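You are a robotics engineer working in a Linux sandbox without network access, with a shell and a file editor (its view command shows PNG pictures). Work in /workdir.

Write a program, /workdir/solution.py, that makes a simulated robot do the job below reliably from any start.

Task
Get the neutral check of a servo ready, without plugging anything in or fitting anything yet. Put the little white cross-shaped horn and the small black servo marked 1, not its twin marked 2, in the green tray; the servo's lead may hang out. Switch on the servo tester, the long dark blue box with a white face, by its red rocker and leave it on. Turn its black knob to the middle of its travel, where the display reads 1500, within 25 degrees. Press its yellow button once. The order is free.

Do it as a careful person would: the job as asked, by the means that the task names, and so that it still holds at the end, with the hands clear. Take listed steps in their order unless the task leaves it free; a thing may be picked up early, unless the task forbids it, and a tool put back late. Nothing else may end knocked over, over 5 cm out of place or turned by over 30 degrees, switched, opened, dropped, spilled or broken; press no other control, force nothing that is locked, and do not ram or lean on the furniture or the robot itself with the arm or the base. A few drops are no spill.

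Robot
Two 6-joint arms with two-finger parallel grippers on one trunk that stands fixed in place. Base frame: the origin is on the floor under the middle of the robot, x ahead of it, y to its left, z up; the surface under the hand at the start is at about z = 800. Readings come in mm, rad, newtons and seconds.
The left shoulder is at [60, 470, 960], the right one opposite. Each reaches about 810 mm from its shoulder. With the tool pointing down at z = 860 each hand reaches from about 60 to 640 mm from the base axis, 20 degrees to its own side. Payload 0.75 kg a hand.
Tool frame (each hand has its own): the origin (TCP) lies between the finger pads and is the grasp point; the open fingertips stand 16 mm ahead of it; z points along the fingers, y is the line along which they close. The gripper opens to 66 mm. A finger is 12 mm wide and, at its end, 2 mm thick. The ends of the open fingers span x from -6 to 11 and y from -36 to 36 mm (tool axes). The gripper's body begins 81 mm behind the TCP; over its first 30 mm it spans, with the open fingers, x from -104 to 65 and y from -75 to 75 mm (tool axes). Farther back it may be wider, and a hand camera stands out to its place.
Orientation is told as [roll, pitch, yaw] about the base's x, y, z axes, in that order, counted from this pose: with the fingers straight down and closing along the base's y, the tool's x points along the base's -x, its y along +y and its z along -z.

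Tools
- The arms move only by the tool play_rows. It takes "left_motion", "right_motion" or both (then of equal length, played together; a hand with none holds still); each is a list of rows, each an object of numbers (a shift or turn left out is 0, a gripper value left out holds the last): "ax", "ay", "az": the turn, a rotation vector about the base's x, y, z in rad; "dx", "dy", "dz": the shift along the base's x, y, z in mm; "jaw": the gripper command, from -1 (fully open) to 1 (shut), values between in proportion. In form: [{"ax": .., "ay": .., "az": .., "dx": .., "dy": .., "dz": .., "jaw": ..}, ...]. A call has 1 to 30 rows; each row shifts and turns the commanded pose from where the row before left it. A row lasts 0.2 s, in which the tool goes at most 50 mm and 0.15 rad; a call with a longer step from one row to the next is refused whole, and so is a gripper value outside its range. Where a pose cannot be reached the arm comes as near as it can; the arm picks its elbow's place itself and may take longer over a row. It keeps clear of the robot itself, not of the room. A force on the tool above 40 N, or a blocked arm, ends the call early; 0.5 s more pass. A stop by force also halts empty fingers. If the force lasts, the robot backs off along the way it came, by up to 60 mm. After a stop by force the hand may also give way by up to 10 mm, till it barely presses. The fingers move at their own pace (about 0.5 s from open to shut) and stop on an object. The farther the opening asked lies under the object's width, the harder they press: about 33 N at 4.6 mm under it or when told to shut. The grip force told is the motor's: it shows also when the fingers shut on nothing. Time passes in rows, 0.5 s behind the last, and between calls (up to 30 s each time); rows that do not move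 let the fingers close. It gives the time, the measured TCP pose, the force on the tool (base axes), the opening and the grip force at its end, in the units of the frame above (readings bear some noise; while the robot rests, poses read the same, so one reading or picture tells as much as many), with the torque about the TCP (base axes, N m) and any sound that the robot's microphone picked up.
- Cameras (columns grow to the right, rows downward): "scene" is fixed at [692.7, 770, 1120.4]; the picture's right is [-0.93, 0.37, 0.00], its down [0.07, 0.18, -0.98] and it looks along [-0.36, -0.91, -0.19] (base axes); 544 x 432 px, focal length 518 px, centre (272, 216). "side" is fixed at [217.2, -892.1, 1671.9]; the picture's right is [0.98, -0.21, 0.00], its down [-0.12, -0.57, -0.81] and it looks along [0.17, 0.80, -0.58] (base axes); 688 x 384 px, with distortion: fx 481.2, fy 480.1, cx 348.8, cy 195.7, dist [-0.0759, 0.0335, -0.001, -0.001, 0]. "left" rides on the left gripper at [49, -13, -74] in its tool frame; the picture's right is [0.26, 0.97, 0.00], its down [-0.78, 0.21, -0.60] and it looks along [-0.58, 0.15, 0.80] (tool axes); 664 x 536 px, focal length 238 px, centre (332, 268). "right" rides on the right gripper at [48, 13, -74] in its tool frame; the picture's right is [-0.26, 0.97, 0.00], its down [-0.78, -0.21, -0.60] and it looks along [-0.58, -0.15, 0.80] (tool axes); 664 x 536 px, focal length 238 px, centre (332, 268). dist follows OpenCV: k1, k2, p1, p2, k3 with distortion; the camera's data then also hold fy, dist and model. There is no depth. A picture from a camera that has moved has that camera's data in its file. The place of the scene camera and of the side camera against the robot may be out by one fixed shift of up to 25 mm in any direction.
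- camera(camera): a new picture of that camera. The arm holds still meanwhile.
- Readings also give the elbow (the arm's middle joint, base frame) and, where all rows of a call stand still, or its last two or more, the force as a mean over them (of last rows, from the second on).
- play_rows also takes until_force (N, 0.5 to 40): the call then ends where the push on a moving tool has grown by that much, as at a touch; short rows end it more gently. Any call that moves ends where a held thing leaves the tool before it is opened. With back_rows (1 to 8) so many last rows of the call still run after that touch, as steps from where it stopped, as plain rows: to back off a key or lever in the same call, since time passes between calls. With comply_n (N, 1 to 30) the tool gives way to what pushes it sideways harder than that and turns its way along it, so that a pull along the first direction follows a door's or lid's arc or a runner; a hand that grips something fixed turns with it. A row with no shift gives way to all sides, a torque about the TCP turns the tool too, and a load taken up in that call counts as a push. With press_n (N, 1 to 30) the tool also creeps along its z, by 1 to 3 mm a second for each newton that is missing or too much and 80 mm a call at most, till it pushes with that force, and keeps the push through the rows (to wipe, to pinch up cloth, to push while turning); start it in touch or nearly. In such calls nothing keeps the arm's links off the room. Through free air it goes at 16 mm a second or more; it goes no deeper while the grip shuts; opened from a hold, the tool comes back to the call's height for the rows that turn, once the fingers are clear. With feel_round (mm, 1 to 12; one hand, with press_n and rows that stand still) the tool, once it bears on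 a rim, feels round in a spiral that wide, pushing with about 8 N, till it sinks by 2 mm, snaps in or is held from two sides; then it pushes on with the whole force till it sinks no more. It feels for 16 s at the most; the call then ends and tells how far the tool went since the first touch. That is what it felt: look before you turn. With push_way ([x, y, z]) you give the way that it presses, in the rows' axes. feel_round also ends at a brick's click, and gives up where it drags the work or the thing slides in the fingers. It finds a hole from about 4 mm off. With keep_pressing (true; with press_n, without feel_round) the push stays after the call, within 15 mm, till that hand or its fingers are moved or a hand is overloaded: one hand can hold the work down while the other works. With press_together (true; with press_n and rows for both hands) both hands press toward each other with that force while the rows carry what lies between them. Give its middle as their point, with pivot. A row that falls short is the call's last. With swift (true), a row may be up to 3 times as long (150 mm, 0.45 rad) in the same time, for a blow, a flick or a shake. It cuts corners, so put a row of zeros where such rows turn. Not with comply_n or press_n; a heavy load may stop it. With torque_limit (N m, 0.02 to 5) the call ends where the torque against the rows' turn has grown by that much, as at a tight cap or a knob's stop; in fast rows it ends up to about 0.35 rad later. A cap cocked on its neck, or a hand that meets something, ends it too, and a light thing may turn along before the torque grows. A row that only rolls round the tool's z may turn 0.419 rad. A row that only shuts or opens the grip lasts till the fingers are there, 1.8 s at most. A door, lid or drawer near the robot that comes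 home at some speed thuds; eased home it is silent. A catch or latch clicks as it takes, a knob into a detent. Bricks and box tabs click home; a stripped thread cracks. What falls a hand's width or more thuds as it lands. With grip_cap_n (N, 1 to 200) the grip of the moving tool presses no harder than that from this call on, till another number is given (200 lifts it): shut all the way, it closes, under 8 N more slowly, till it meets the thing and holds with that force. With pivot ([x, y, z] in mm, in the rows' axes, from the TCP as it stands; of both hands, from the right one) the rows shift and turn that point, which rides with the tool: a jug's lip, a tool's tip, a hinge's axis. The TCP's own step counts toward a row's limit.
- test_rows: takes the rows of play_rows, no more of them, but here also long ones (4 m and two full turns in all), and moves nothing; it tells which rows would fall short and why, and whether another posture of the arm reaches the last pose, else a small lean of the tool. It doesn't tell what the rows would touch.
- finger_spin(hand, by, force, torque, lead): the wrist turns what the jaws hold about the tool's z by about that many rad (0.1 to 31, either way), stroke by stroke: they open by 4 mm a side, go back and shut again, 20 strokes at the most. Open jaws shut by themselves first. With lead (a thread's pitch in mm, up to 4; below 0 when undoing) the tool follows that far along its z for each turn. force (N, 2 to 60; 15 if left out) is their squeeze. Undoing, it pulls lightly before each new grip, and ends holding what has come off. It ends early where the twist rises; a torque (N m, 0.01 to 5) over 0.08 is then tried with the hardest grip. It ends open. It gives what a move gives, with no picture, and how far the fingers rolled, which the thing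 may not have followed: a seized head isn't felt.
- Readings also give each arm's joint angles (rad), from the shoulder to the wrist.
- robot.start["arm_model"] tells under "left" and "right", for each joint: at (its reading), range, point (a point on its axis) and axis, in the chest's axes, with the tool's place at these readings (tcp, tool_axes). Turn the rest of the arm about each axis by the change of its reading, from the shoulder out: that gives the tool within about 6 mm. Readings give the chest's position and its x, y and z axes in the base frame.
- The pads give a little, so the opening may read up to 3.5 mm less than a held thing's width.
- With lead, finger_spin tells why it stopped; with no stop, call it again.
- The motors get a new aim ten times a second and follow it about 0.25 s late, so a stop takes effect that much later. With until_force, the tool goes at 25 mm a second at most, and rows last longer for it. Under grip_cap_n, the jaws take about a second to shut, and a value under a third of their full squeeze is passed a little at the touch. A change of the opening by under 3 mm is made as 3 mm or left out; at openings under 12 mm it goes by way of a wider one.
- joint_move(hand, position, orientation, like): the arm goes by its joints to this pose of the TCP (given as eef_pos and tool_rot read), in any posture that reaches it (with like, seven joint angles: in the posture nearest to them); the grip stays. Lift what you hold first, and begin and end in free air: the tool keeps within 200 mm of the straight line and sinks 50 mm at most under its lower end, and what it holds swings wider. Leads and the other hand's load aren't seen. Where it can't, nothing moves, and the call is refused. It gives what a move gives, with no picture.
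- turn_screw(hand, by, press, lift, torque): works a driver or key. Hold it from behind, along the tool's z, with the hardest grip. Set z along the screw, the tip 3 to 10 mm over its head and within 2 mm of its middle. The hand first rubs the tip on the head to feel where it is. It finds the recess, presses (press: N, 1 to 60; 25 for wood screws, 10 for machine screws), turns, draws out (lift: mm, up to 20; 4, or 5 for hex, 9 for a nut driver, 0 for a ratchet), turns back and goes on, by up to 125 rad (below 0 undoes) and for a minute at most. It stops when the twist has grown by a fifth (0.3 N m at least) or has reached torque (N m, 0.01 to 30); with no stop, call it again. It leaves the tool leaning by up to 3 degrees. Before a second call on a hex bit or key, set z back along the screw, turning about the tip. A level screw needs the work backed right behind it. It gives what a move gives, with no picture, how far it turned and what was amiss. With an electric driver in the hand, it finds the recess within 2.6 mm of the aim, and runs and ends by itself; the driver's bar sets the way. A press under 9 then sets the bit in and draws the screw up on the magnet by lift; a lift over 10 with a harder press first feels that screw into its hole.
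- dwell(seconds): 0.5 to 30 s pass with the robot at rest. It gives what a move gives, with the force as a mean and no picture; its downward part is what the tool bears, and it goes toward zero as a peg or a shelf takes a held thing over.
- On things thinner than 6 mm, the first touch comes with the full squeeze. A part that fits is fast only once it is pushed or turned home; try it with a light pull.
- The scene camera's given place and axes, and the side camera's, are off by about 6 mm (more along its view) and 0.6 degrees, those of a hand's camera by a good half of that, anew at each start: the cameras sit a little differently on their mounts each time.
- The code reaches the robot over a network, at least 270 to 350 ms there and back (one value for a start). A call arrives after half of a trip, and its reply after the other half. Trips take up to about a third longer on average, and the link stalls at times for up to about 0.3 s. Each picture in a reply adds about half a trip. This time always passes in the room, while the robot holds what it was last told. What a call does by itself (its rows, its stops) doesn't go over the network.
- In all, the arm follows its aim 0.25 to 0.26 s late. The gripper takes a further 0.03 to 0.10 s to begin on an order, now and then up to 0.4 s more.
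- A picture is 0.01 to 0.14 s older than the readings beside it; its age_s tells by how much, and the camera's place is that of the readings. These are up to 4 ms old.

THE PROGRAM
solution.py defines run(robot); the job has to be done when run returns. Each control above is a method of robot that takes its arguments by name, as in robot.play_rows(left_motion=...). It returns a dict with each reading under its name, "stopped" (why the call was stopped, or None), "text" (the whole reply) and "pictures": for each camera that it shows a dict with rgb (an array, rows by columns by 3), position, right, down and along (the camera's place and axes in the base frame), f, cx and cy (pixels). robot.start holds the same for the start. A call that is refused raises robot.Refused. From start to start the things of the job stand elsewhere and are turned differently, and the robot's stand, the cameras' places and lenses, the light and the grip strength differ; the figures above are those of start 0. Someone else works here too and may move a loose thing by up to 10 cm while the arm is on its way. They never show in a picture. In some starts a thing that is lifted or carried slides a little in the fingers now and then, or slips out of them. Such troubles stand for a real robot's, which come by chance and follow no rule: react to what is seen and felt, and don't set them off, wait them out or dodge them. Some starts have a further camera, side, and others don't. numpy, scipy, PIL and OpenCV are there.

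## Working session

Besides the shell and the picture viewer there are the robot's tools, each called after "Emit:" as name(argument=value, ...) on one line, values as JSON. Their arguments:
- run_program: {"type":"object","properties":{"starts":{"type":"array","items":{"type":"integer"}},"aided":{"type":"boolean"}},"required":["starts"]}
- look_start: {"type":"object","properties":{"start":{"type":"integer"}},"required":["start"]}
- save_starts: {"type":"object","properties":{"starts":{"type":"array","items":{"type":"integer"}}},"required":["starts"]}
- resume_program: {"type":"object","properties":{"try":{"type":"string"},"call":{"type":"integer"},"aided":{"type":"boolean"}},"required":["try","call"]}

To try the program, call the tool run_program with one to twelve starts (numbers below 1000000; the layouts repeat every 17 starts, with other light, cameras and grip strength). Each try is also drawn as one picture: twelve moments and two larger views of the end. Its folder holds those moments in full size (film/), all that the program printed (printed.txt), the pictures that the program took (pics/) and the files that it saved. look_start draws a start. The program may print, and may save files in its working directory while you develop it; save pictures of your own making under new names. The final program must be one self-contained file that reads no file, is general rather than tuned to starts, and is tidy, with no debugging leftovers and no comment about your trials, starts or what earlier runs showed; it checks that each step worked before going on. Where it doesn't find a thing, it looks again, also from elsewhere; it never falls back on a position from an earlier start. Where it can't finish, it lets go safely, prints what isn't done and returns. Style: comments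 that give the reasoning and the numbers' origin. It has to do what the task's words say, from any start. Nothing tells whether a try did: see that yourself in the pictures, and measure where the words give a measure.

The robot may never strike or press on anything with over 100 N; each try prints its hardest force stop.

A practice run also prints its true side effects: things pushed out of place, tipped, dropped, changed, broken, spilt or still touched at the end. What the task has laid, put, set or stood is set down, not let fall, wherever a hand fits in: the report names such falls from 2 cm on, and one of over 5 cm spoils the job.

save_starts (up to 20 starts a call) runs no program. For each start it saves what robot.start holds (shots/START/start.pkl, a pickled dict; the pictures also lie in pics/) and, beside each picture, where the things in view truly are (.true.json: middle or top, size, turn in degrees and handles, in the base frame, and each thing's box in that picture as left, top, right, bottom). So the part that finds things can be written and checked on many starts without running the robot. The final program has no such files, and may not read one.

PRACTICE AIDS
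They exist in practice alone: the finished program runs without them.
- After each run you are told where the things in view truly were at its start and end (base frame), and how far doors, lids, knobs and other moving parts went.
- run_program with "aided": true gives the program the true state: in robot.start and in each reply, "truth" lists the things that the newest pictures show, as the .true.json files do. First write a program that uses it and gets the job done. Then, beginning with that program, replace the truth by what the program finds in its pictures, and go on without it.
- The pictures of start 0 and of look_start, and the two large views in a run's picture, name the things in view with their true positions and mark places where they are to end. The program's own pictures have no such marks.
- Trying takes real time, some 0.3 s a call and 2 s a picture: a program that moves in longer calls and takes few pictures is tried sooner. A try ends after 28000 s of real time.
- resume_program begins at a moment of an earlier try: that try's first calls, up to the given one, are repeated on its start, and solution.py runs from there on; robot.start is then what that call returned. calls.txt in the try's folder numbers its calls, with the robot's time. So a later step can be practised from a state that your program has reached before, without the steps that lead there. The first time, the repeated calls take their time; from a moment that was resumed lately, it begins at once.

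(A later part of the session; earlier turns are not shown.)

View /tmp/a.png

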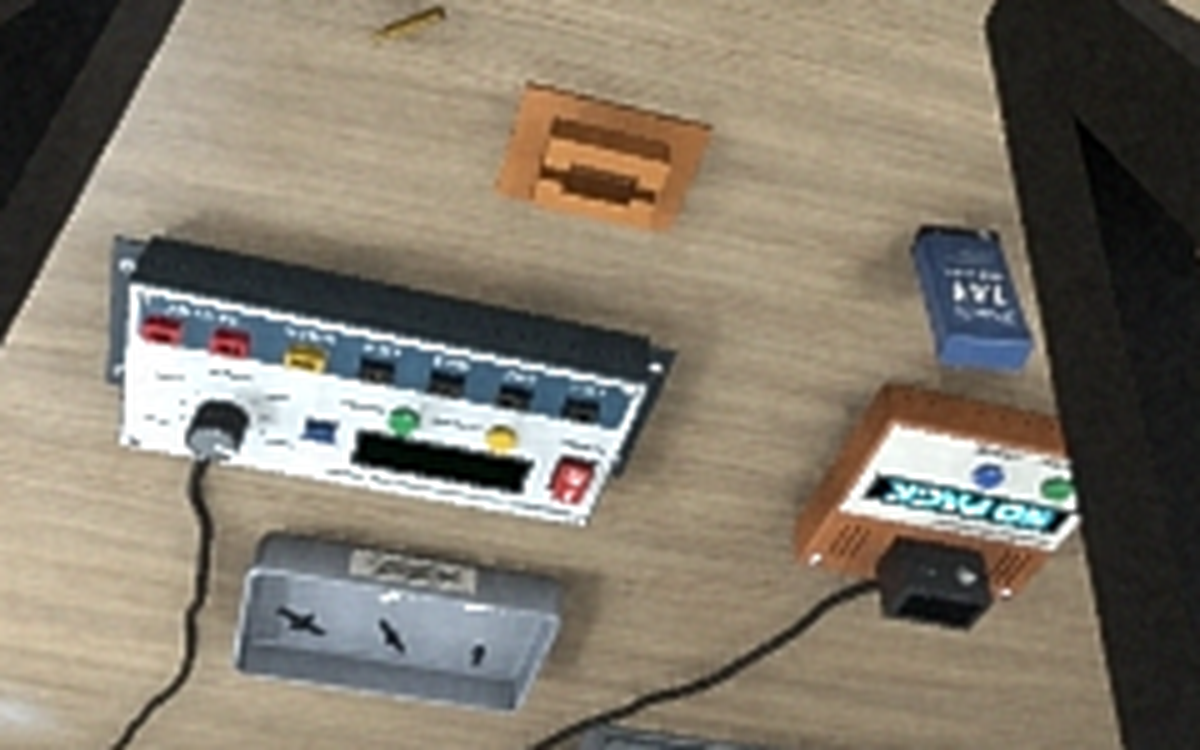

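View /tmp/b.png

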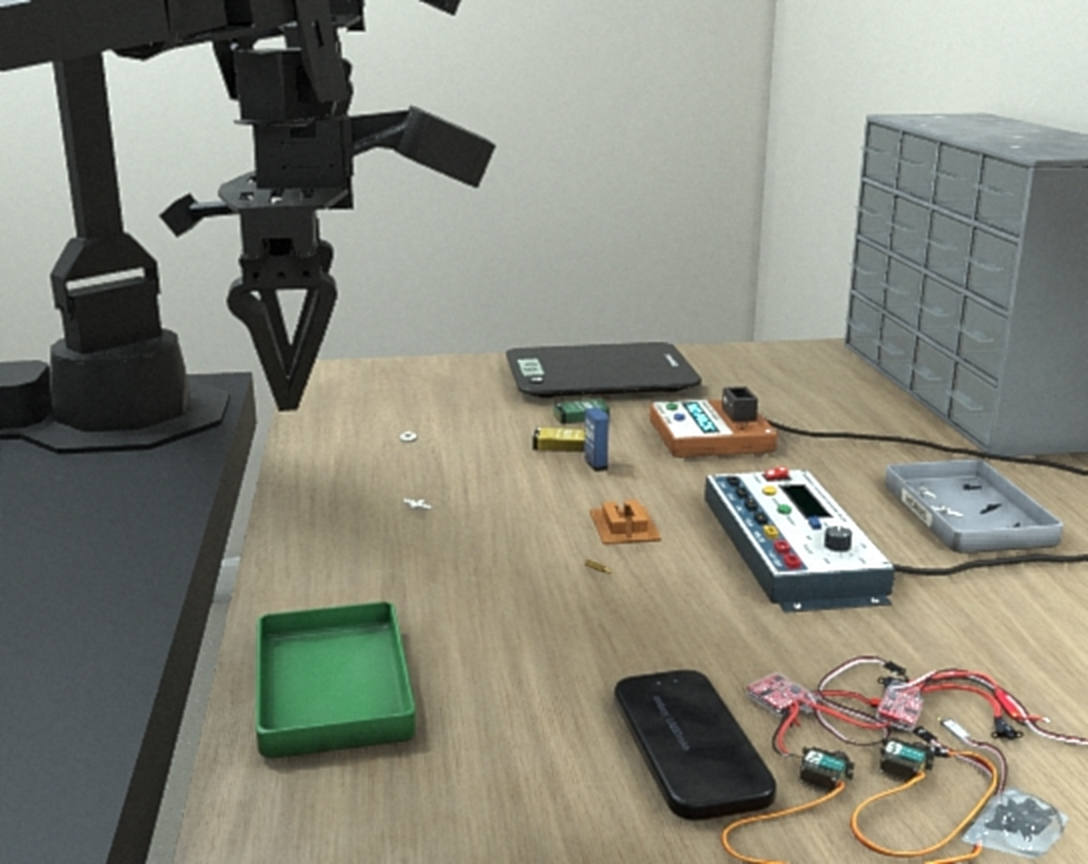

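```bash
cd /workdir; cat > dev/base.py <<'E'
import numpy as np, pickle, time
from scipy.spatial.transform import Rotation as Rot
R0=np.diag([-1.,1,-1])
def rot_of(rpy): return Rot.from_euler('xyz',rpy).as_matrix()@R0
def rpy_of(R): return Rot.from_matrix(R@R0).as_euler('xyz')
def tool(head,lean,roll=0):
    "head: azimuth the fingers lean toward; degrees"
    return Rot.from_euler('z',head,degrees=True).as_matrix()@Rot.from_euler('y',-lean,degrees=True).as_matrix()@R0@Rot.from_euler('z',roll,degrees=True).as_matrix()
LOG=[]
class Arm:
    def __init__(s,robot,side):
        s.r=robot; s.side=side; s.last=robot.start
        s.cp=np.array(s.last[side+'_eef_pos'],float); s.cR=rot_of(s.last[side+'_tool_rot'])
        s.sh=np.array([60,470 if side=='left' else -470,960.])
    def note(s,tag,rep):
        s.last=rep
        LOG.append((tag,s.side,s.cp.copy(),s.cR.copy(),{k:v for k,v in rep.items()}))
        e=Rot.from_matrix(s.R@s.cR.T).as_rotvec(degrees=True)
        print(tag,s.side,'t',rep.get('time_s'),'cmd',s.cp.round(1),'err',(s.p-s.cp).round(1),e.round(1),'F',rep[s.side+'_force'],'gap',rep[s.side+'_finger_gap'],'q',rep[s.side+'_joint angles'],rep['stopped'],list(rep.get('pictures',{})))
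        return rep
    @property
    def p(s): return np.array(s.last[s.side+'_eef_pos'],float)
    @property
    def R(s): return rot_of(s.last[s.side+'_tool_rot'])
    def head(s,p): return np.degrees(np.arctan2(p[1]-s.sh[1],p[0]-s.sh[0]))
    def go(s,p,R=None,jaw=None,step=40,tag='go',hold=0,**kw):
        p=np.array(p,float); R=s.cR if R is None else R
        d=p-s.cp; w=Rot.from_matrix(R@s.cR.T).as_rotvec()
        n=int(max(1,np.ceil(np.linalg.norm(d)/step),np.ceil(np.linalg.norm(w)/0.14)))
        row=dict(dx=d[0]/n,dy=d[1]/n,dz=d[2]/n,ax=w[0]/n,ay=w[1]/n,az=w[2]/n)
        row={k:float(v) for k,v in row.items()}
        if jaw is not None: row['jaw']=jaw
        rows=[dict(row) for _ in range(n)]+[{'dx':0.0}]*hold
        s.cp=p; s.cR=R
        while rows:
            rep=s.r.play_rows(**{s.side+'_motion':rows[:30]},**kw); rows=rows[30:]
        return s.note(tag,rep)
    def pic(s,tag='pic',cam=None):
        rep=s.r.camera(camera=cam or s.side)
        LOG.append((tag,s.side,s.cp.copy(),s.cR.copy(),{**s.last,**rep}))
        return rep
def save(): pickle.dump(LOG,open('log.pkl','wb'))
def thing(robot,name):
    t=robot.start['truth']
    t=t['things'] if isinstance(t,dict) else t
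    return [x for x in t if x['name']==name and 'centre' in x][0]
E
cat > dev/ex1.py <<'E'
def run(robot):
    print(type(robot.start['truth']))
    try:
        L=Arm(robot,'left'); Rr=Arm(robot,'right')
        horn=np.array(thing(robot,'cross servo horn')['centre'])
        knob=np.array(thing(robot,'pulse knob')['centre'])
        sv=np.array(thing(robot,'number one micro servo')['centre'])
        t0=time.time()
        rep=L.go(horn+[0,0,150],tool(0,0)); print(rep['text'],time.time()-t0); print(rep.keys())
        rep=L.pic(); print(rep['text'],rep.keys(),time.time()-t0)
        L.go(horn+[0,0,80],jaw=0.0); L.pic()
        L.go(horn+[0,0,45],jaw=1.0,hold=3); L.pic()
        L.go(horn+[0,0,150],jaw=-1.0)
        p=np.array([540,knob[1]+100,960.]); L.go(p,tool(0,0)); L.pic()
        p=np.array([590,knob[1]+100,920.]); L.go(p,tool(0,10)); L.pic()
        p=np.array([620,knob[1]+100,960.]); h=L.head(p); L.go(p,tool(h,30)); L.pic()
        L.go(p,tool(h,30,80)); L.pic()
        L.go(p,tool(h,30,165)); L.pic()
        p=np.array([650,knob[1]+80,930.]); L.go(p,tool(h,45,165)); L.pic(); L.pic(cam='scene'); L.pic(cam='side')
        p=np.array([500,knob[1]+200,1000.]); L.go(p,tool(h,20,80)); L.go(p,tool(h,20,0))
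        p=sv+[-130,0,130]; Rr.go(p,tool(0,0)); Rr.pic()
        p=sv+[-60,-20,90]; h=Rr.head(p); Rr.go(p,tool(h,15)); Rr.pic()
        p=sv+[-20,-10,60]; Rr.go(p,tool(h,28)); Rr.pic()
        p=sv+[-20,-10,100]; Rr.go(p,tool(h,32,80)); Rr.pic()
        Rr.go(p,tool(h,32,165)); Rr.pic()
    finally: save()
E
cat dev/base.py dev/ex1.py > solution.py
```

```text
(no output)
```

Emit:
run_program(starts=[0], aided=true)

```text
start 0: the program ran to its end; ended at 42 s after 33 calls; force stops 0; side effects: none; picture: runs/002_start0/film.png
truly, at the start (base frame, mm): cross servo horn middle [388.0, 211.0, 802.0], turned 4.0 degrees; passed parts tray top [345.0, -86.0, 803.0], turned -140.0 degrees; number one micro servo middle [637.0, -150.0, 806.0], turned -40.0 degrees; passed parts tray middle [345.0, -86.0, 811.0], turned -140.0 degrees; tester power switch middle [684.0, 239.0, 830.0], turned to -0.0 degrees (shut 0.0, open 24.0); pulse knob middle [687.0, 95.0, 833.0], turned to 67.5 degrees (shut 0.0, open 270.0); centre button middle [666.0, 205.0, 830.0], slid to -0.0 (shut 0.0, open 2.0); brass standoff middle [497.0, 133.0, 802.0], turned -50.0 degrees; servo holder middle [535.0, 210.0, 808.0], turned -90.0 degrees; power bank middle [511.0, -113.0, 807.0], turned -85.0 degrees; battery pack middle [535.0, 350.0, 829.0], turned -80.0 degrees; cable tie middle [516.0, -235.0, 802.0], turned 91.0 degrees; small nylon gear middle [350.0, 450.0, 804.0], turned -90.0 degrees; motor wire middle [577.0, -109.0, 804.0]; big speed controller middle [585.0, -71.0, 805.0], turned -63.0 degrees; battery pack middle [508.0, 408.0, 807.0], turned -104.0 degrees
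truly, at the end (base frame, mm): cross servo horn middle [388.0, 211.0, 802.0], turned 4.0 degrees; passed parts tray top [345.0, -86.0, 803.0], turned -140.0 degrees; number one micro servo middle [637.0, -150.0, 806.0], turned -40.0 degrees; passed parts tray middle [345.0, -86.0, 811.0], turned -140.0 degrees; tester power switch middle [684.0, 239.0, 830.0], turned to -0.0 degrees (shut 0.0, open 24.0); pulse knob middle [687.0, 95.0, 833.0], turned to 67.5 degrees (shut 0.0, open 270.0); centre button middle [666.0, 205.0, 830.0], slid to -0.0 (shut 0.0, open 2.0); number two servo shaft middle [600.0, -143.0, 806.0], turned to 20.0 degrees (shut -90.0, open 90.0); number two micro servo middle [585.0, -152.0, 806.0], turned -39.0 degrees; number one servo shaft middle [652.0, -141.0, 806.0], turned to -35.0 degrees (shut -90.0, open 90.0); servo lead middle [634.0, -192.0, 804.0]; motor wire middle [577.0, -109.0, 804.0]; motor wire middle [571.0, -111.0, 803.0]; switch lead middle [634.0, -99.0, 804.0]; number one servo plug middle [663.0, -141.0, 802.0], turned 77.0 degrees; capacitor wire middle [586.0, -94.0, 803.0]
truly, parts that move: tester power switch turns from 0 (shut) to 24 (open) degrees: -0 at the start, -0 to -0 on the way, -0 at the end; pulse knob turns from 0 (shut) to 270 (open) degrees: 67.5 at the start, 67.5 to 67.5 on the way, 67.5 at the end; centre button slides from 0 (shut) to 2 (open) mm: -0 at the start, -0 to -0 on the way, -0 at the end; sweep button slides from 0 (shut) to 2 (open) mm: -0 at the start, -0 to -0 on the way, -0 at the end; store button slides from 0 (shut) to 2 (open) mm: -0 at the start, -0 to -0 on the way, -0 at the end; charge button slides from 0 (shut) to 2 (open) mm: -0 at the start, -0 to -0 on the way, -0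 at the end; number two servo shaft turns from -90 (shut) to 90 (open) degrees: 20 at the start, 20 to 20 on the way, 20 at the end; number one servo shaft turns from -90 (shut) to 90 (open) degrees: -35 at the start, -35 to -35 on the way, -35 at the end
 0.0, 1.745, 0.003, 1.073, 0.665] None []
go left t 5.3 cmd [388. 211. 847.] err [-0.9  0.4  6.5] [-0.5 -0.4 -0. ] F [2.2, -2.2, 6.4] gap 0.0 q [0.668, 0.37, 0.0, 1.782, 0.003, 0.979, 0.665] None []
go left t 7.2 cmd [388. 211. 952.] err [ -2.4   0.6 -13.5] [ 0.8  1.4 -0.3] F [-0.6, 0.1, -8.4] gap 65.9 q [0.668, 0.269, 0.0, 1.627, 0.005, 1.276, 0.661] None []
go left t 8.8 cmd [540. 195. 960.] err [-4.2 -0.2  0.3] [-0.2  0.2  0. ] F [-24.5, 13.7, -6.0] gap 65.9 q [0.522, 0.766, 0.0, 0.721, 0.005, 1.656, 0.522] None []
go left t 10.5 cmd [590. 195. 920.] err [-5.4 -0.4  0.8] [-0.5  0.8 -0.2] F [-15.0, 6.9, -0.4] gap 65.9 q [0.508, 0.843, 0.0, 0.717, -0.072, 1.436, 0.508] None []
go left t 12.8 cmd [620. 195. 960.] err [ -2.5  -0.3 -24.3] [ 0.5  2.6 -0.2] F [25.4, -12.6, 1.3] gap 65.9 q [0.454, 0.67, 0.0, 1.051, 0.017, 0.941, -0.012] None []
go left t 16.1 cmd [620. 195. 960.] err [ -2.9   1.2 -16.5] [ 0.6  3.3 -0.3] F [-10.1, 4.8, -6.3] gap 65.9 q [0.45, 0.668, 0.0, 1.023, 0.023, 0.981, -1.412] None []
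go left t 19.7 cmd [620. 195. 960.] err [ -0.4   3.1 -11.6] [1.7 2.3 1. ] F [14.2, -6.6, 3.5] gap 65.9 q [0.457, 0.668, 0.0, 1.011, -0.019, 0.988, -2.859] None []
go left t 21.4 cmd [650. 175. 930.] err [-1.1  3.2  1.6] [1.5 1.6 0.7] F [4.4, -1.1, 5.4] gap 65.9 q [0.466, 0.667, 0.0, 1.176, -0.042, 0.55, -2.836] None []
go left t 25.9 cmd [ 500.  295. 1000.] err [  3.3  -2.1 -10.1] [ 0.7  2.6 -1.1] F [15.6, -6.7, 0.2] gap 65.9 q [0.363, 0.222, 0.0, 1.546, 0.047, 1.073, -1.525] None []
go left t 28.7 cmd [ 500.  295. 1000.] err [  0.4  -0.4 -11.1] [-0.4  2.  -0.6] F [17.4, -5.6, 2.1] gap 65.9 q [0.356, 0.202, 0.0, 1.581, 0.063, 1.044, -0.129] None []
go right t 31.1 cmd [ 507. -150.  936.] err [-3.5  0.5  1.7] [ 0.3  0.1 -0.1] F [-15.6, -11.5, -2.7] gap 65.9 q [0.623, 0.744, 0.0, 0.838, 0.005, 1.559, 0.625] None []
go right t 33.3 cmd [ 577. -170.  896.] err [-2.7  0.4  6.7] [ 1.   0.7 -0. ] F [3.8, 1.8, 6.4] gap 65.9 q [0.522, 0.747, 0.0, 0.97, 0.021, 1.166, -0.007] None []
go right t 35.0 cmd [ 617. -160.  866.] err [-2.9  0.2  5.8] [0.6 0.9 0.4] F [4.0, 2.2, 5.9] gap 65.9 q [0.501, 0.785, 0.0, 1.061, 0.04, 0.819, -0.049] None []
go right t 38.3 cmd [ 617. -160.  906.] err [ -2.7  -3.6 -25.1] [-1.4  1.6 -0.1] F [25.2, 13.3, -2.3] gap 65.9 q [0.504, 0.742, 0.0, 1.124, 0.007, 0.754, 1.37] None []
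go right t 41.8 cmd [ 617. -160.  906.] err [ -4.6  -3.3 -19.6] [-2.6  2.2 -0.3] F [1.7, 0.5, -3.9] gap 65.9 q [0.511, 0.74, 0.0, 1.101, -0.019, 0.798, 2.873] None []
```

```bash
cd /workdir; ls runs/002_start0 runs/002_start0/pics; head -c 5000 runs/002_start0/printed.txt; cat runs/002_start0/calls.txt | head -20
```

```text
runs/002_start0:
calls.txt
film
film.png
log.pkl
pics
printed.txt
solution.py

runs/002_start0/pics:
000_left.json
000_left.png
000_right.json
000_right.png
000_scene.json
000_scene.png
000_side.json
000_side.png
002_left.json
002_left.png
004_left.json
004_left.png
007_left.json
007_left.png
010_left.json
010_left.png
013_left.json
013_left.png
015_left.json
015_left.png
018_left.json
018_left.png
020_left.json
020_left.png
023_left.json
023_left.png
024_scene.json
024_scene.png
025_side.json
025_side.png
030_right.json
030_right.png
032_right.json
032_right.png
035_right.json
035_right.png
037_right.json
037_right.png
040_right.json
040_right.png
<class 'list'>
go left t 1.5 cmd [388. 211. 952.] err [-2.1 -0.6  6.6] [-0.7 -0.6 -0.2] F [1.3, -1.4, 6.2] gap 65.9 q [0.67, 0.223, 0.0, 1.62, 0.003, 1.283, 0.665] None []
time_s: 1.5
left_eef_pos: [385.9, 210.4, 958.6]
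left_tool_rot: [-0.012, -0.01, -0.003]
left_force: [1.3, -1.4, 6.2]
left_torque: [0.27, 0.26, -0.01]
left_finger_gap: 65.9
left_grip_force: 0.1
left_joint angles: [0.67, 0.223, 0.0, 1.62, 0.003, 1.283, 0.665]
left_elbow: [158.0, 393.0, 1238.9]
right_eef_pos: [278.4, -78.9, 1056.1]
right_tool_rot: [-0.009, 0.011, 0.002]
right_force: [2.6, 5.5, 3.7]
right_torque: [-0.42, 0.13, -0.05]
right_finger_gap: 65.9
right_grip_force: 0.0
right_joint angles: [1.059, 0.325, 0.0, 1.145, 0.005, 1.684, 1.058]
right_elbow: [134.0, -337.1, 1225.0]
left joints allow a turn about the tool's z of: [3.665, -2.269]
chest position: [0.2, 0.0, 960.1]
chest axes: [[1.0, 0.0, 0.0], [0.0, 1.0, 0.0], [0.0, 0.0, 1.0]] 0.9221301078796387
dict_keys(['stopped', 'text', 'time_s', 'left_eef_pos', 'left_tool_rot', 'left_force', 'left_torque', 'left_finger_gap', 'left_grip_force', 'left_joint angles', 'left_elbow', 'right_eef_pos', 'right_tool_rot', 'right_force', 'right_torque', 'right_finger_gap', 'right_grip_force', 'right_joint angles', 'right_elbow', "left joints allow a turn about the tool's z of", 'chest position', 'chest axes', 'truth', 'pictures'])
taken dict_keys(['stopped', 'text', 'taken', 'truth', 'pictures']) 1.5298216342926025
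go left t 3.1 cmd [388. 211. 882.] err [-1.5  0.6  7.6] [-0.7 -0.7 -0.1] F [2.5, -2.0, 5.2] gap 32.9 q [0.668, 0.305, 0.0, 1.745, 0.003, 1.073, 0.665] None []
go left t 5.3 cmd [388. 211. 847.] err [-0.9  0.4  6.5] [-0.5 -0.4 -0. ] F [2.2, -2.2, 6.4] gap 0.0 q [0.668, 0.37, 0.0, 1.782, 0.003, 0.979, 0.665] None []
go left t 7.2 cmd [388. 211. 952.] err [ -2.4   0.6 -13.5] [ 0.8  1.4 -0.3] F [-0.6, 0.1, -8.4] gap 65.9 q [0.668, 0.269, 0.0, 1.627, 0.005, 1.276, 0.661] None []
go left t 8.8 cmd [540. 195. 960.] err [-4.2 -0.2  0.3] [-0.2  0.2  0. ] F [-24.5, 13.7, -6.0] gap 65.9 q [0.522, 0.766, 0.0, 0.721, 0.005, 1.656, 0.522] None []
go left t 10.5 cmd [590. 195. 920.] err [-5.4 -0.4  0.8] [-0.5  0.8 -0.2] F [-15.0, 6.9, -0.4] gap 65.9 q [0.508, 0.843, 0.0, 0.717, -0.072, 1.436, 0.508] None []
go left t 12.8 cmd [620. 195. 960.] err [ -2.5  -0.3 -24.3] [ 0.5  2.6 -0.2] F [25.4, -12.6, 1.3] gap 65.9 q [0.454, 0.67, 0.0, 1.051, 0.017, 0.941, -0.012] None []
go left t 16.1 cmd [620. 195. 960.] err [ -2.9   1.2 -16.5] [ 0.6  3.3 -0.3] F [-10.1, 4.8, -6.3] gap 65.9 q [0.45, 0.668, 0.0, 1.023, 0.023, 0.981, -1.412] None []
go left t 19.7 cmd [620. 195. 960.] err [ -0.4   3.1 -11.6] [1.7 2.3 1. ] F [14.2, -6.6, 3.5] gap 65.9 q [0.457, 0.668, 0.0, 1.011, -0.019, 0.988, -2.859] None []
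go left t 21.4 cmd [650. 175. 930.] err [-1.1  3.2  1.6] [1.5 1.6 0.7] F [4.4, -1.1, 5.4] gap 65.9 q [0.466, 0.667, 0.0, 1.176, -0.042, 0.55, -2.836] None []
go left t 25.9 cmd [ 500.  295. 1000.] err [  3.3  -2.1 -10.1] [ 0.7  2.6 -1.1] F [15.6, -6.7, 0.2] gap 65.9 q [0.363, 0.222, 0.0, 1.546, 0.047, 1.073, -1.525] None []
go left t 28.7 cmd [ 500.  295. 1000.] err [  0.4  -0.4 -11.1] [-0.4  2.  -0.6] F [17.4, -5.6, 2.1] gap 65.9 q [0.356, 0.202, 0.0, 1.581, 0.063, 1.044, -0.129] None []
go right t 31.1 cmd [ 507. -150.  936.] err [-3.5  0.5  1.7] [ 0.3  0.1 -0.1] F [-15.6, -11.5, -2.7] gap 65.9 q [0.623, 0.744, 0.0, 0.838, 0.005, 1.559, 0.625] None []
go right t 33.3 cmd [ 577. -170.  896.] err [-2.7  0.4  6.7] [ 1.   0.7 -0. ] F [3.8, 1.8, 6.4] gap 65.9 q [0.522, 0.747, 0.0, 0.97, 0.021, 1.166, -0.007] None []
go right t 35.0 cmd [ 617. -160.  866.] err [-2.9  0.2  5.8] [0.6 0.9 0.4] F [4.0, 2.2, 5.9] gap 65.9 q [0.501, 0.785, 0.0, 1.061, 0.04, 0.819, -0.049] None []
go right t 38.3 cmd [ 617. -160.  906.] err [ -2.7  -3.6 -25.1] [-1.4  1.6 -0.1] F [25.2, 13.3, -2.3] gap 65.9 q [0.504, 0.742, 0.0, 1.124, 0.007, 0.754, 1.37] None []
go right t 41.8 cmd [ 617. -160.  906.] err [ -4.6  -3.3 -19.6] [-2.6  2.2 -0.3] F [1.7, 0.5, -3.9] gap 65.9 q [0.511, 0.74, 0.0, 1.101, -0.019, 0.798, 2.873] None []
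1 1.5 s play_rows
2 1.8 s camera
3 3.1 s play_rows
4 3.5 s camera
5 5.3 s play_rows
6 5.6 s camera
7 7.2 s play_rows
8 8.8 s play_rows
9 9.1 s camera
10 10.5 s play_rows
11 10.8 s camera
12 12.8 s play_rows
13 13.1 s camera
14 16.1 s play_rows
15 16.4 s camera
16 19.7 s play_rows
17 20.0 s camera
18 21.4 s play_rows
19 21.7 s camera
20 22.2 s camera
```

View /workdir/runs/002_start0/film.png

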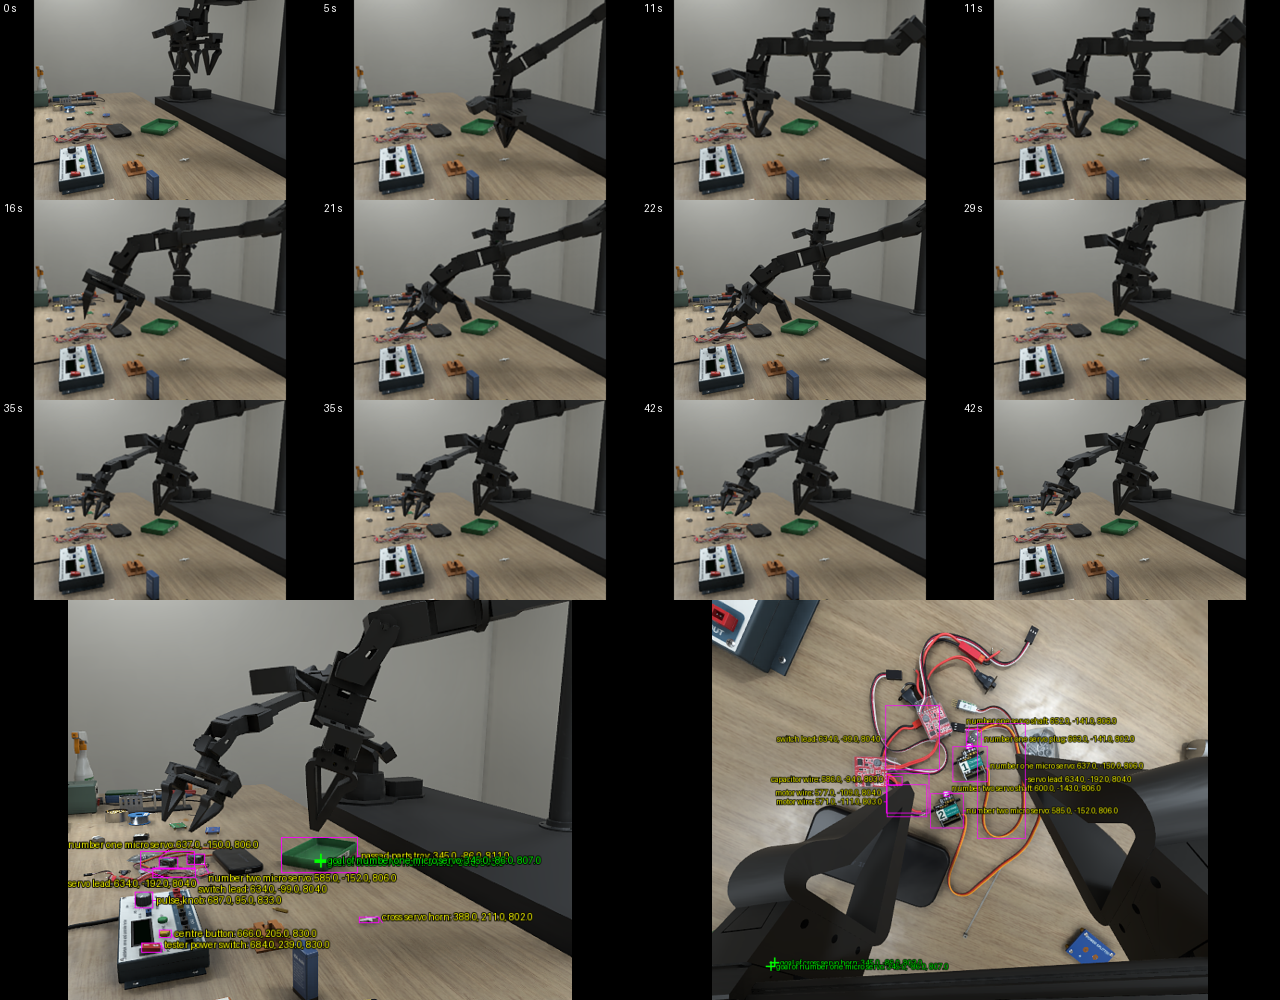

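```bash
cd /workdir; cat > dev/mont.py <<'E'
import sys,cv2,numpy as np
def mont(files,cols=2,scale=1.0,out='/tmp/m.png'):
    ims=[cv2.imread(f) if isinstance(f,str) else f for f in files]
    for f,im in zip(files,ims):
        if isinstance(f,str): cv2.putText(im,'/'.join(f.split('/')[-3::2])[:-4],(5,15),0,0.5,(0,255,255),1)
    h=max(i.shape[0] for i in ims); w=max(i.shape[1] for i in ims)
    rows=-(-len(ims)//cols); M=np.zeros((rows*h,cols*w,3),np.uint8)
    for k,im in enumerate(ims):
        if im.ndim==2: im=cv2.cvtColor(im,cv2.COLOR_GRAY2BGR)
        M[k//cols*h:k//cols*h+im.shape[0],k%cols*w:k%cols*w+im.shape[1]]=im
    if scale!=1: M=cv2.resize(M,None,fx=scale,fy=scale,interpolation=cv2.INTER_AREA if scale<1 else cv2.INTER_CUBIC)
    cv2.imwrite(out,M)
if __name__=='__main__':
    mont(sys.argv[4:],int(sys.argv[2]),float(sys.argv[3]),sys.argv[1])
E
P=runs/002_start0/pics; python3 dev/mont.py /tmp/a.png 2 1 $P/002_left.png $P/004_left.png $P/007_left.png $P/010_left.png;  python3 dev/mont.py /tmp/b.png 2 1 $P/013_left.png $P/018_left.png $P/020_left.png $P/023_left.png; python3 dev/mont.py /tmp/c.png 2 1 $P/030_right.png $P/032_right.png $P/035_right.png $P/040_right.png
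```

```text
(no output)
```

View /tmp/a.png

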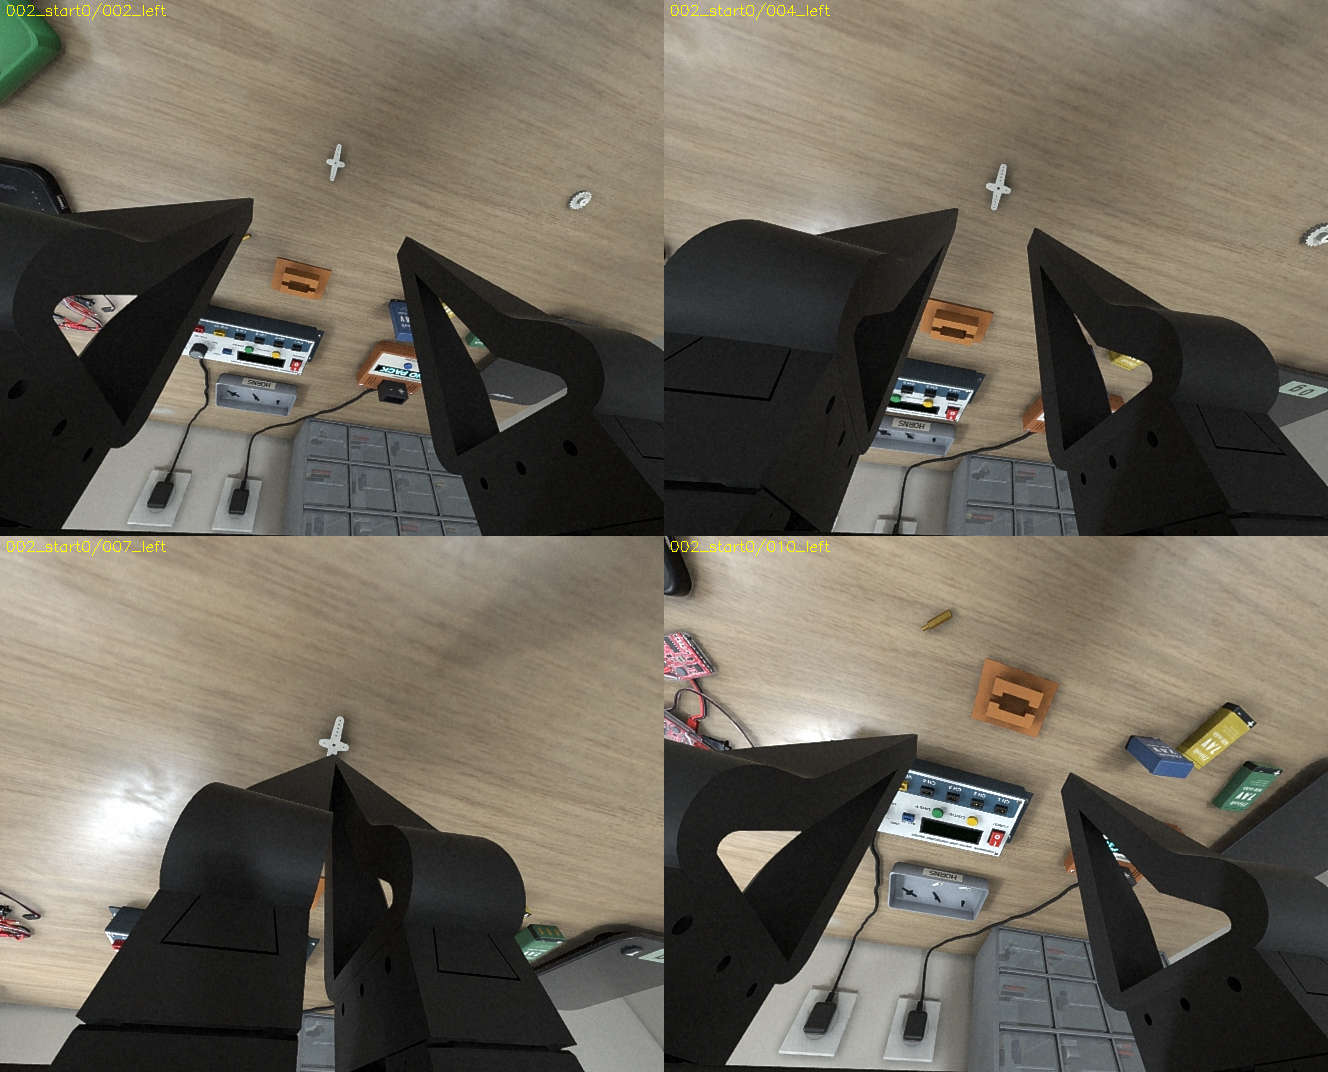

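View /tmp/b.png

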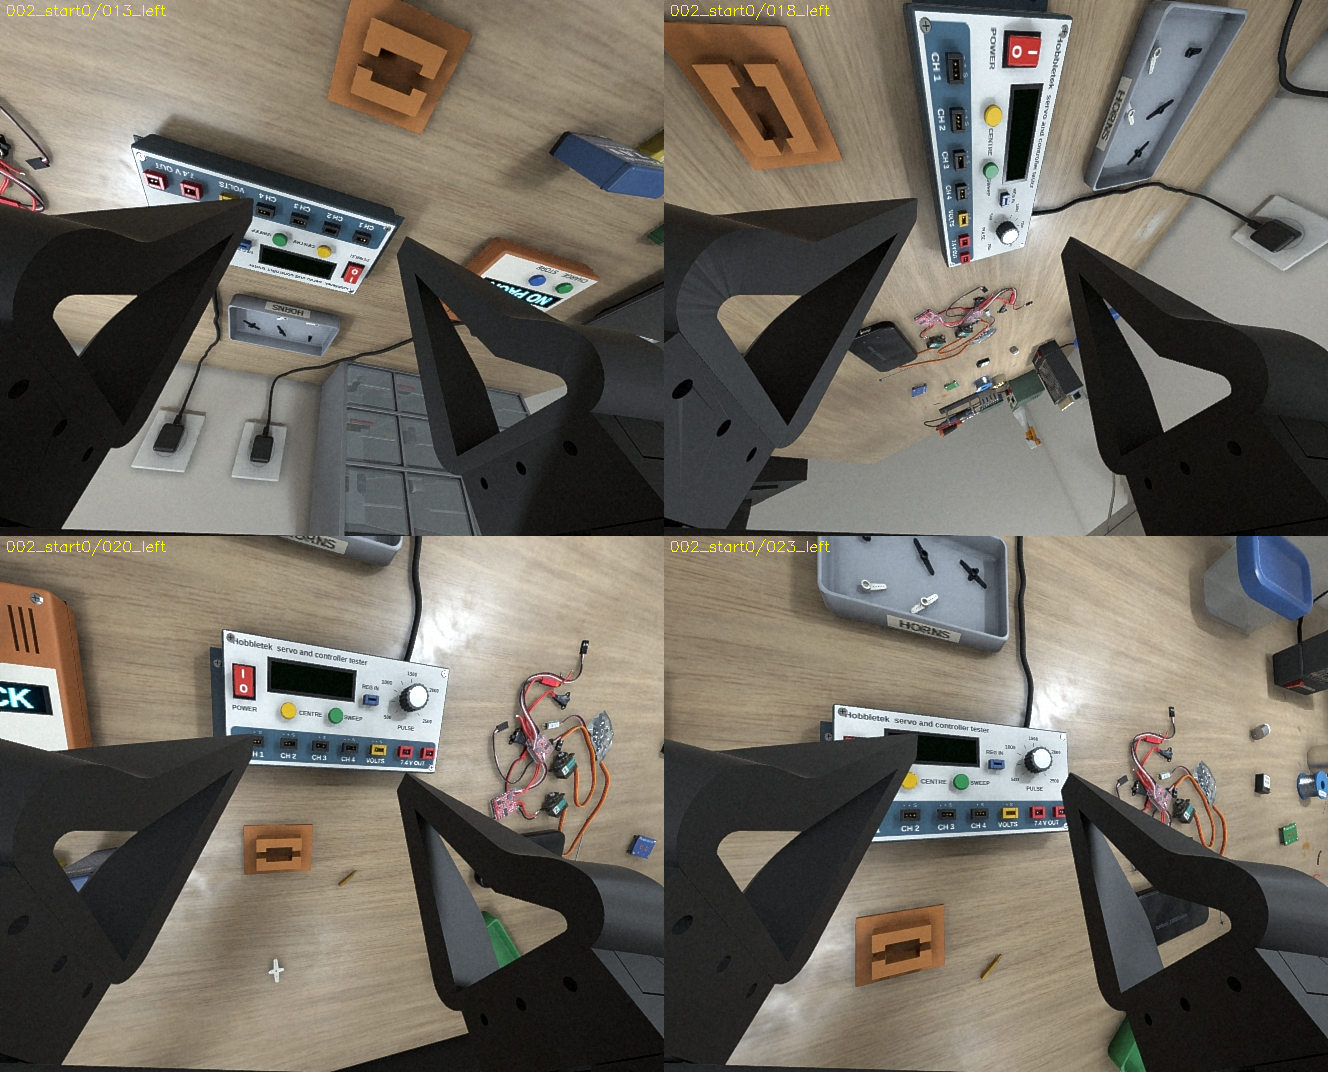

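View /tmp/c.png

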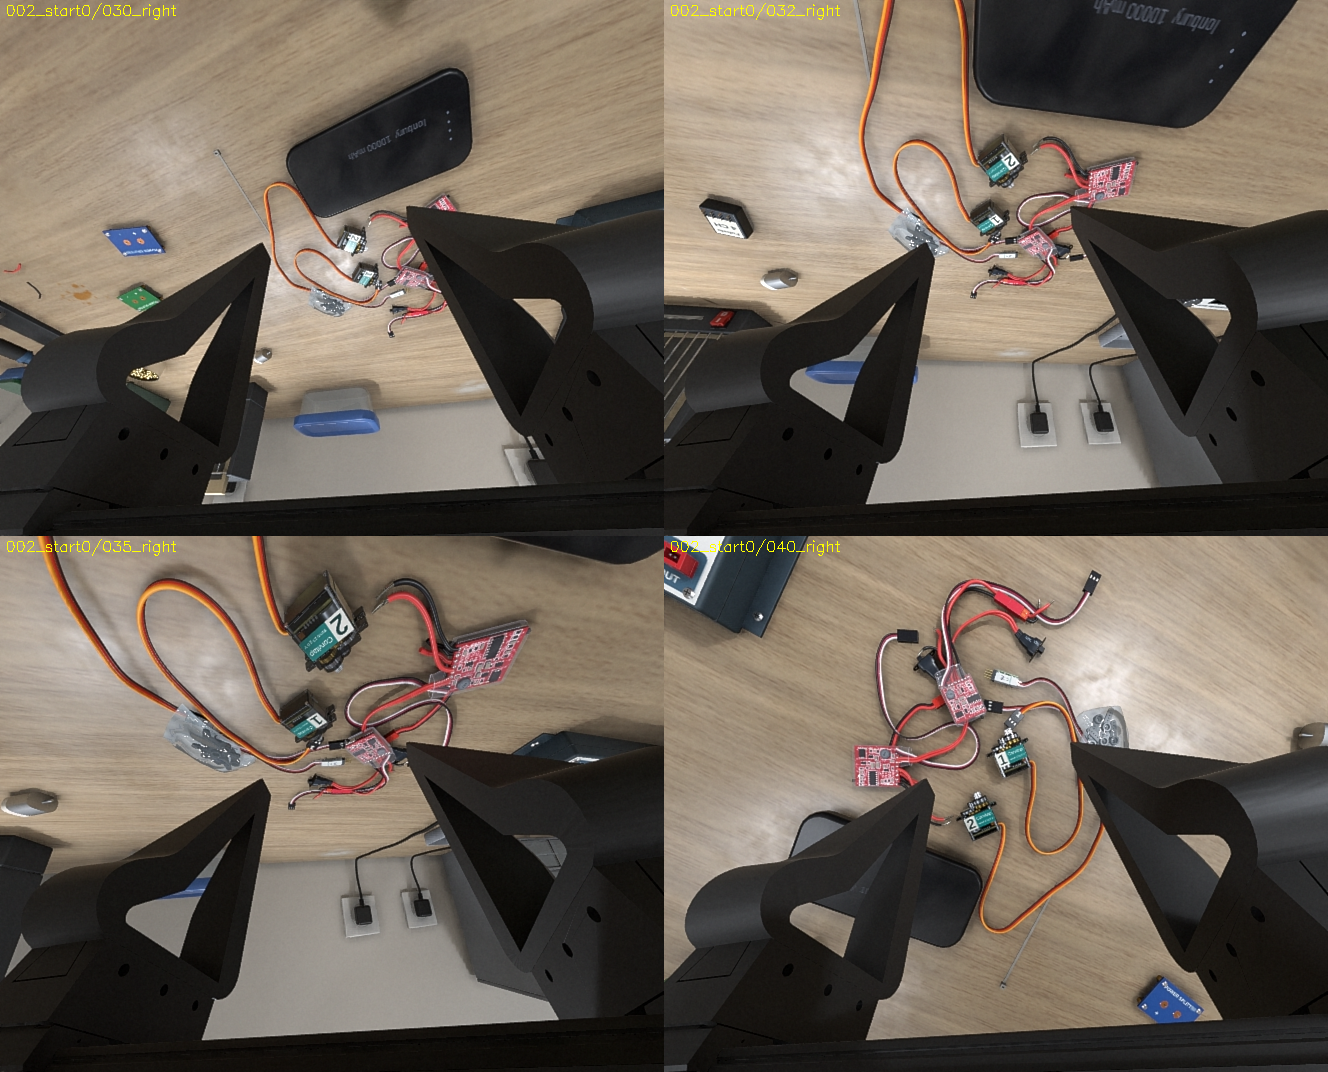

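```bash
cd /workdir; cat > dev/crop.py <<'E'
import sys,cv2
f,x0,y0,x1,y1,s,out=sys.argv[1:]
im=cv2.imread(f)[int(y0):int(y1),int(x0):int(x1)]
cv2.imwrite(out,cv2.resize(im,None,fx=float(s),fy=float(s),interpolation=cv2.INTER_CUBIC))
E
P=runs/002_start0/pics; python3 dev/crop.py $P/020_left.png 200 80 460 250 5 /tmp/a.png; python3 dev/crop.py $P/040_right.png 260 130 440 330 5 /tmp/b.png;  python3 dev/crop.py $P/035_right.png 250 20 420 240 5 /tmp/c.png
```

```text
(no output)
```

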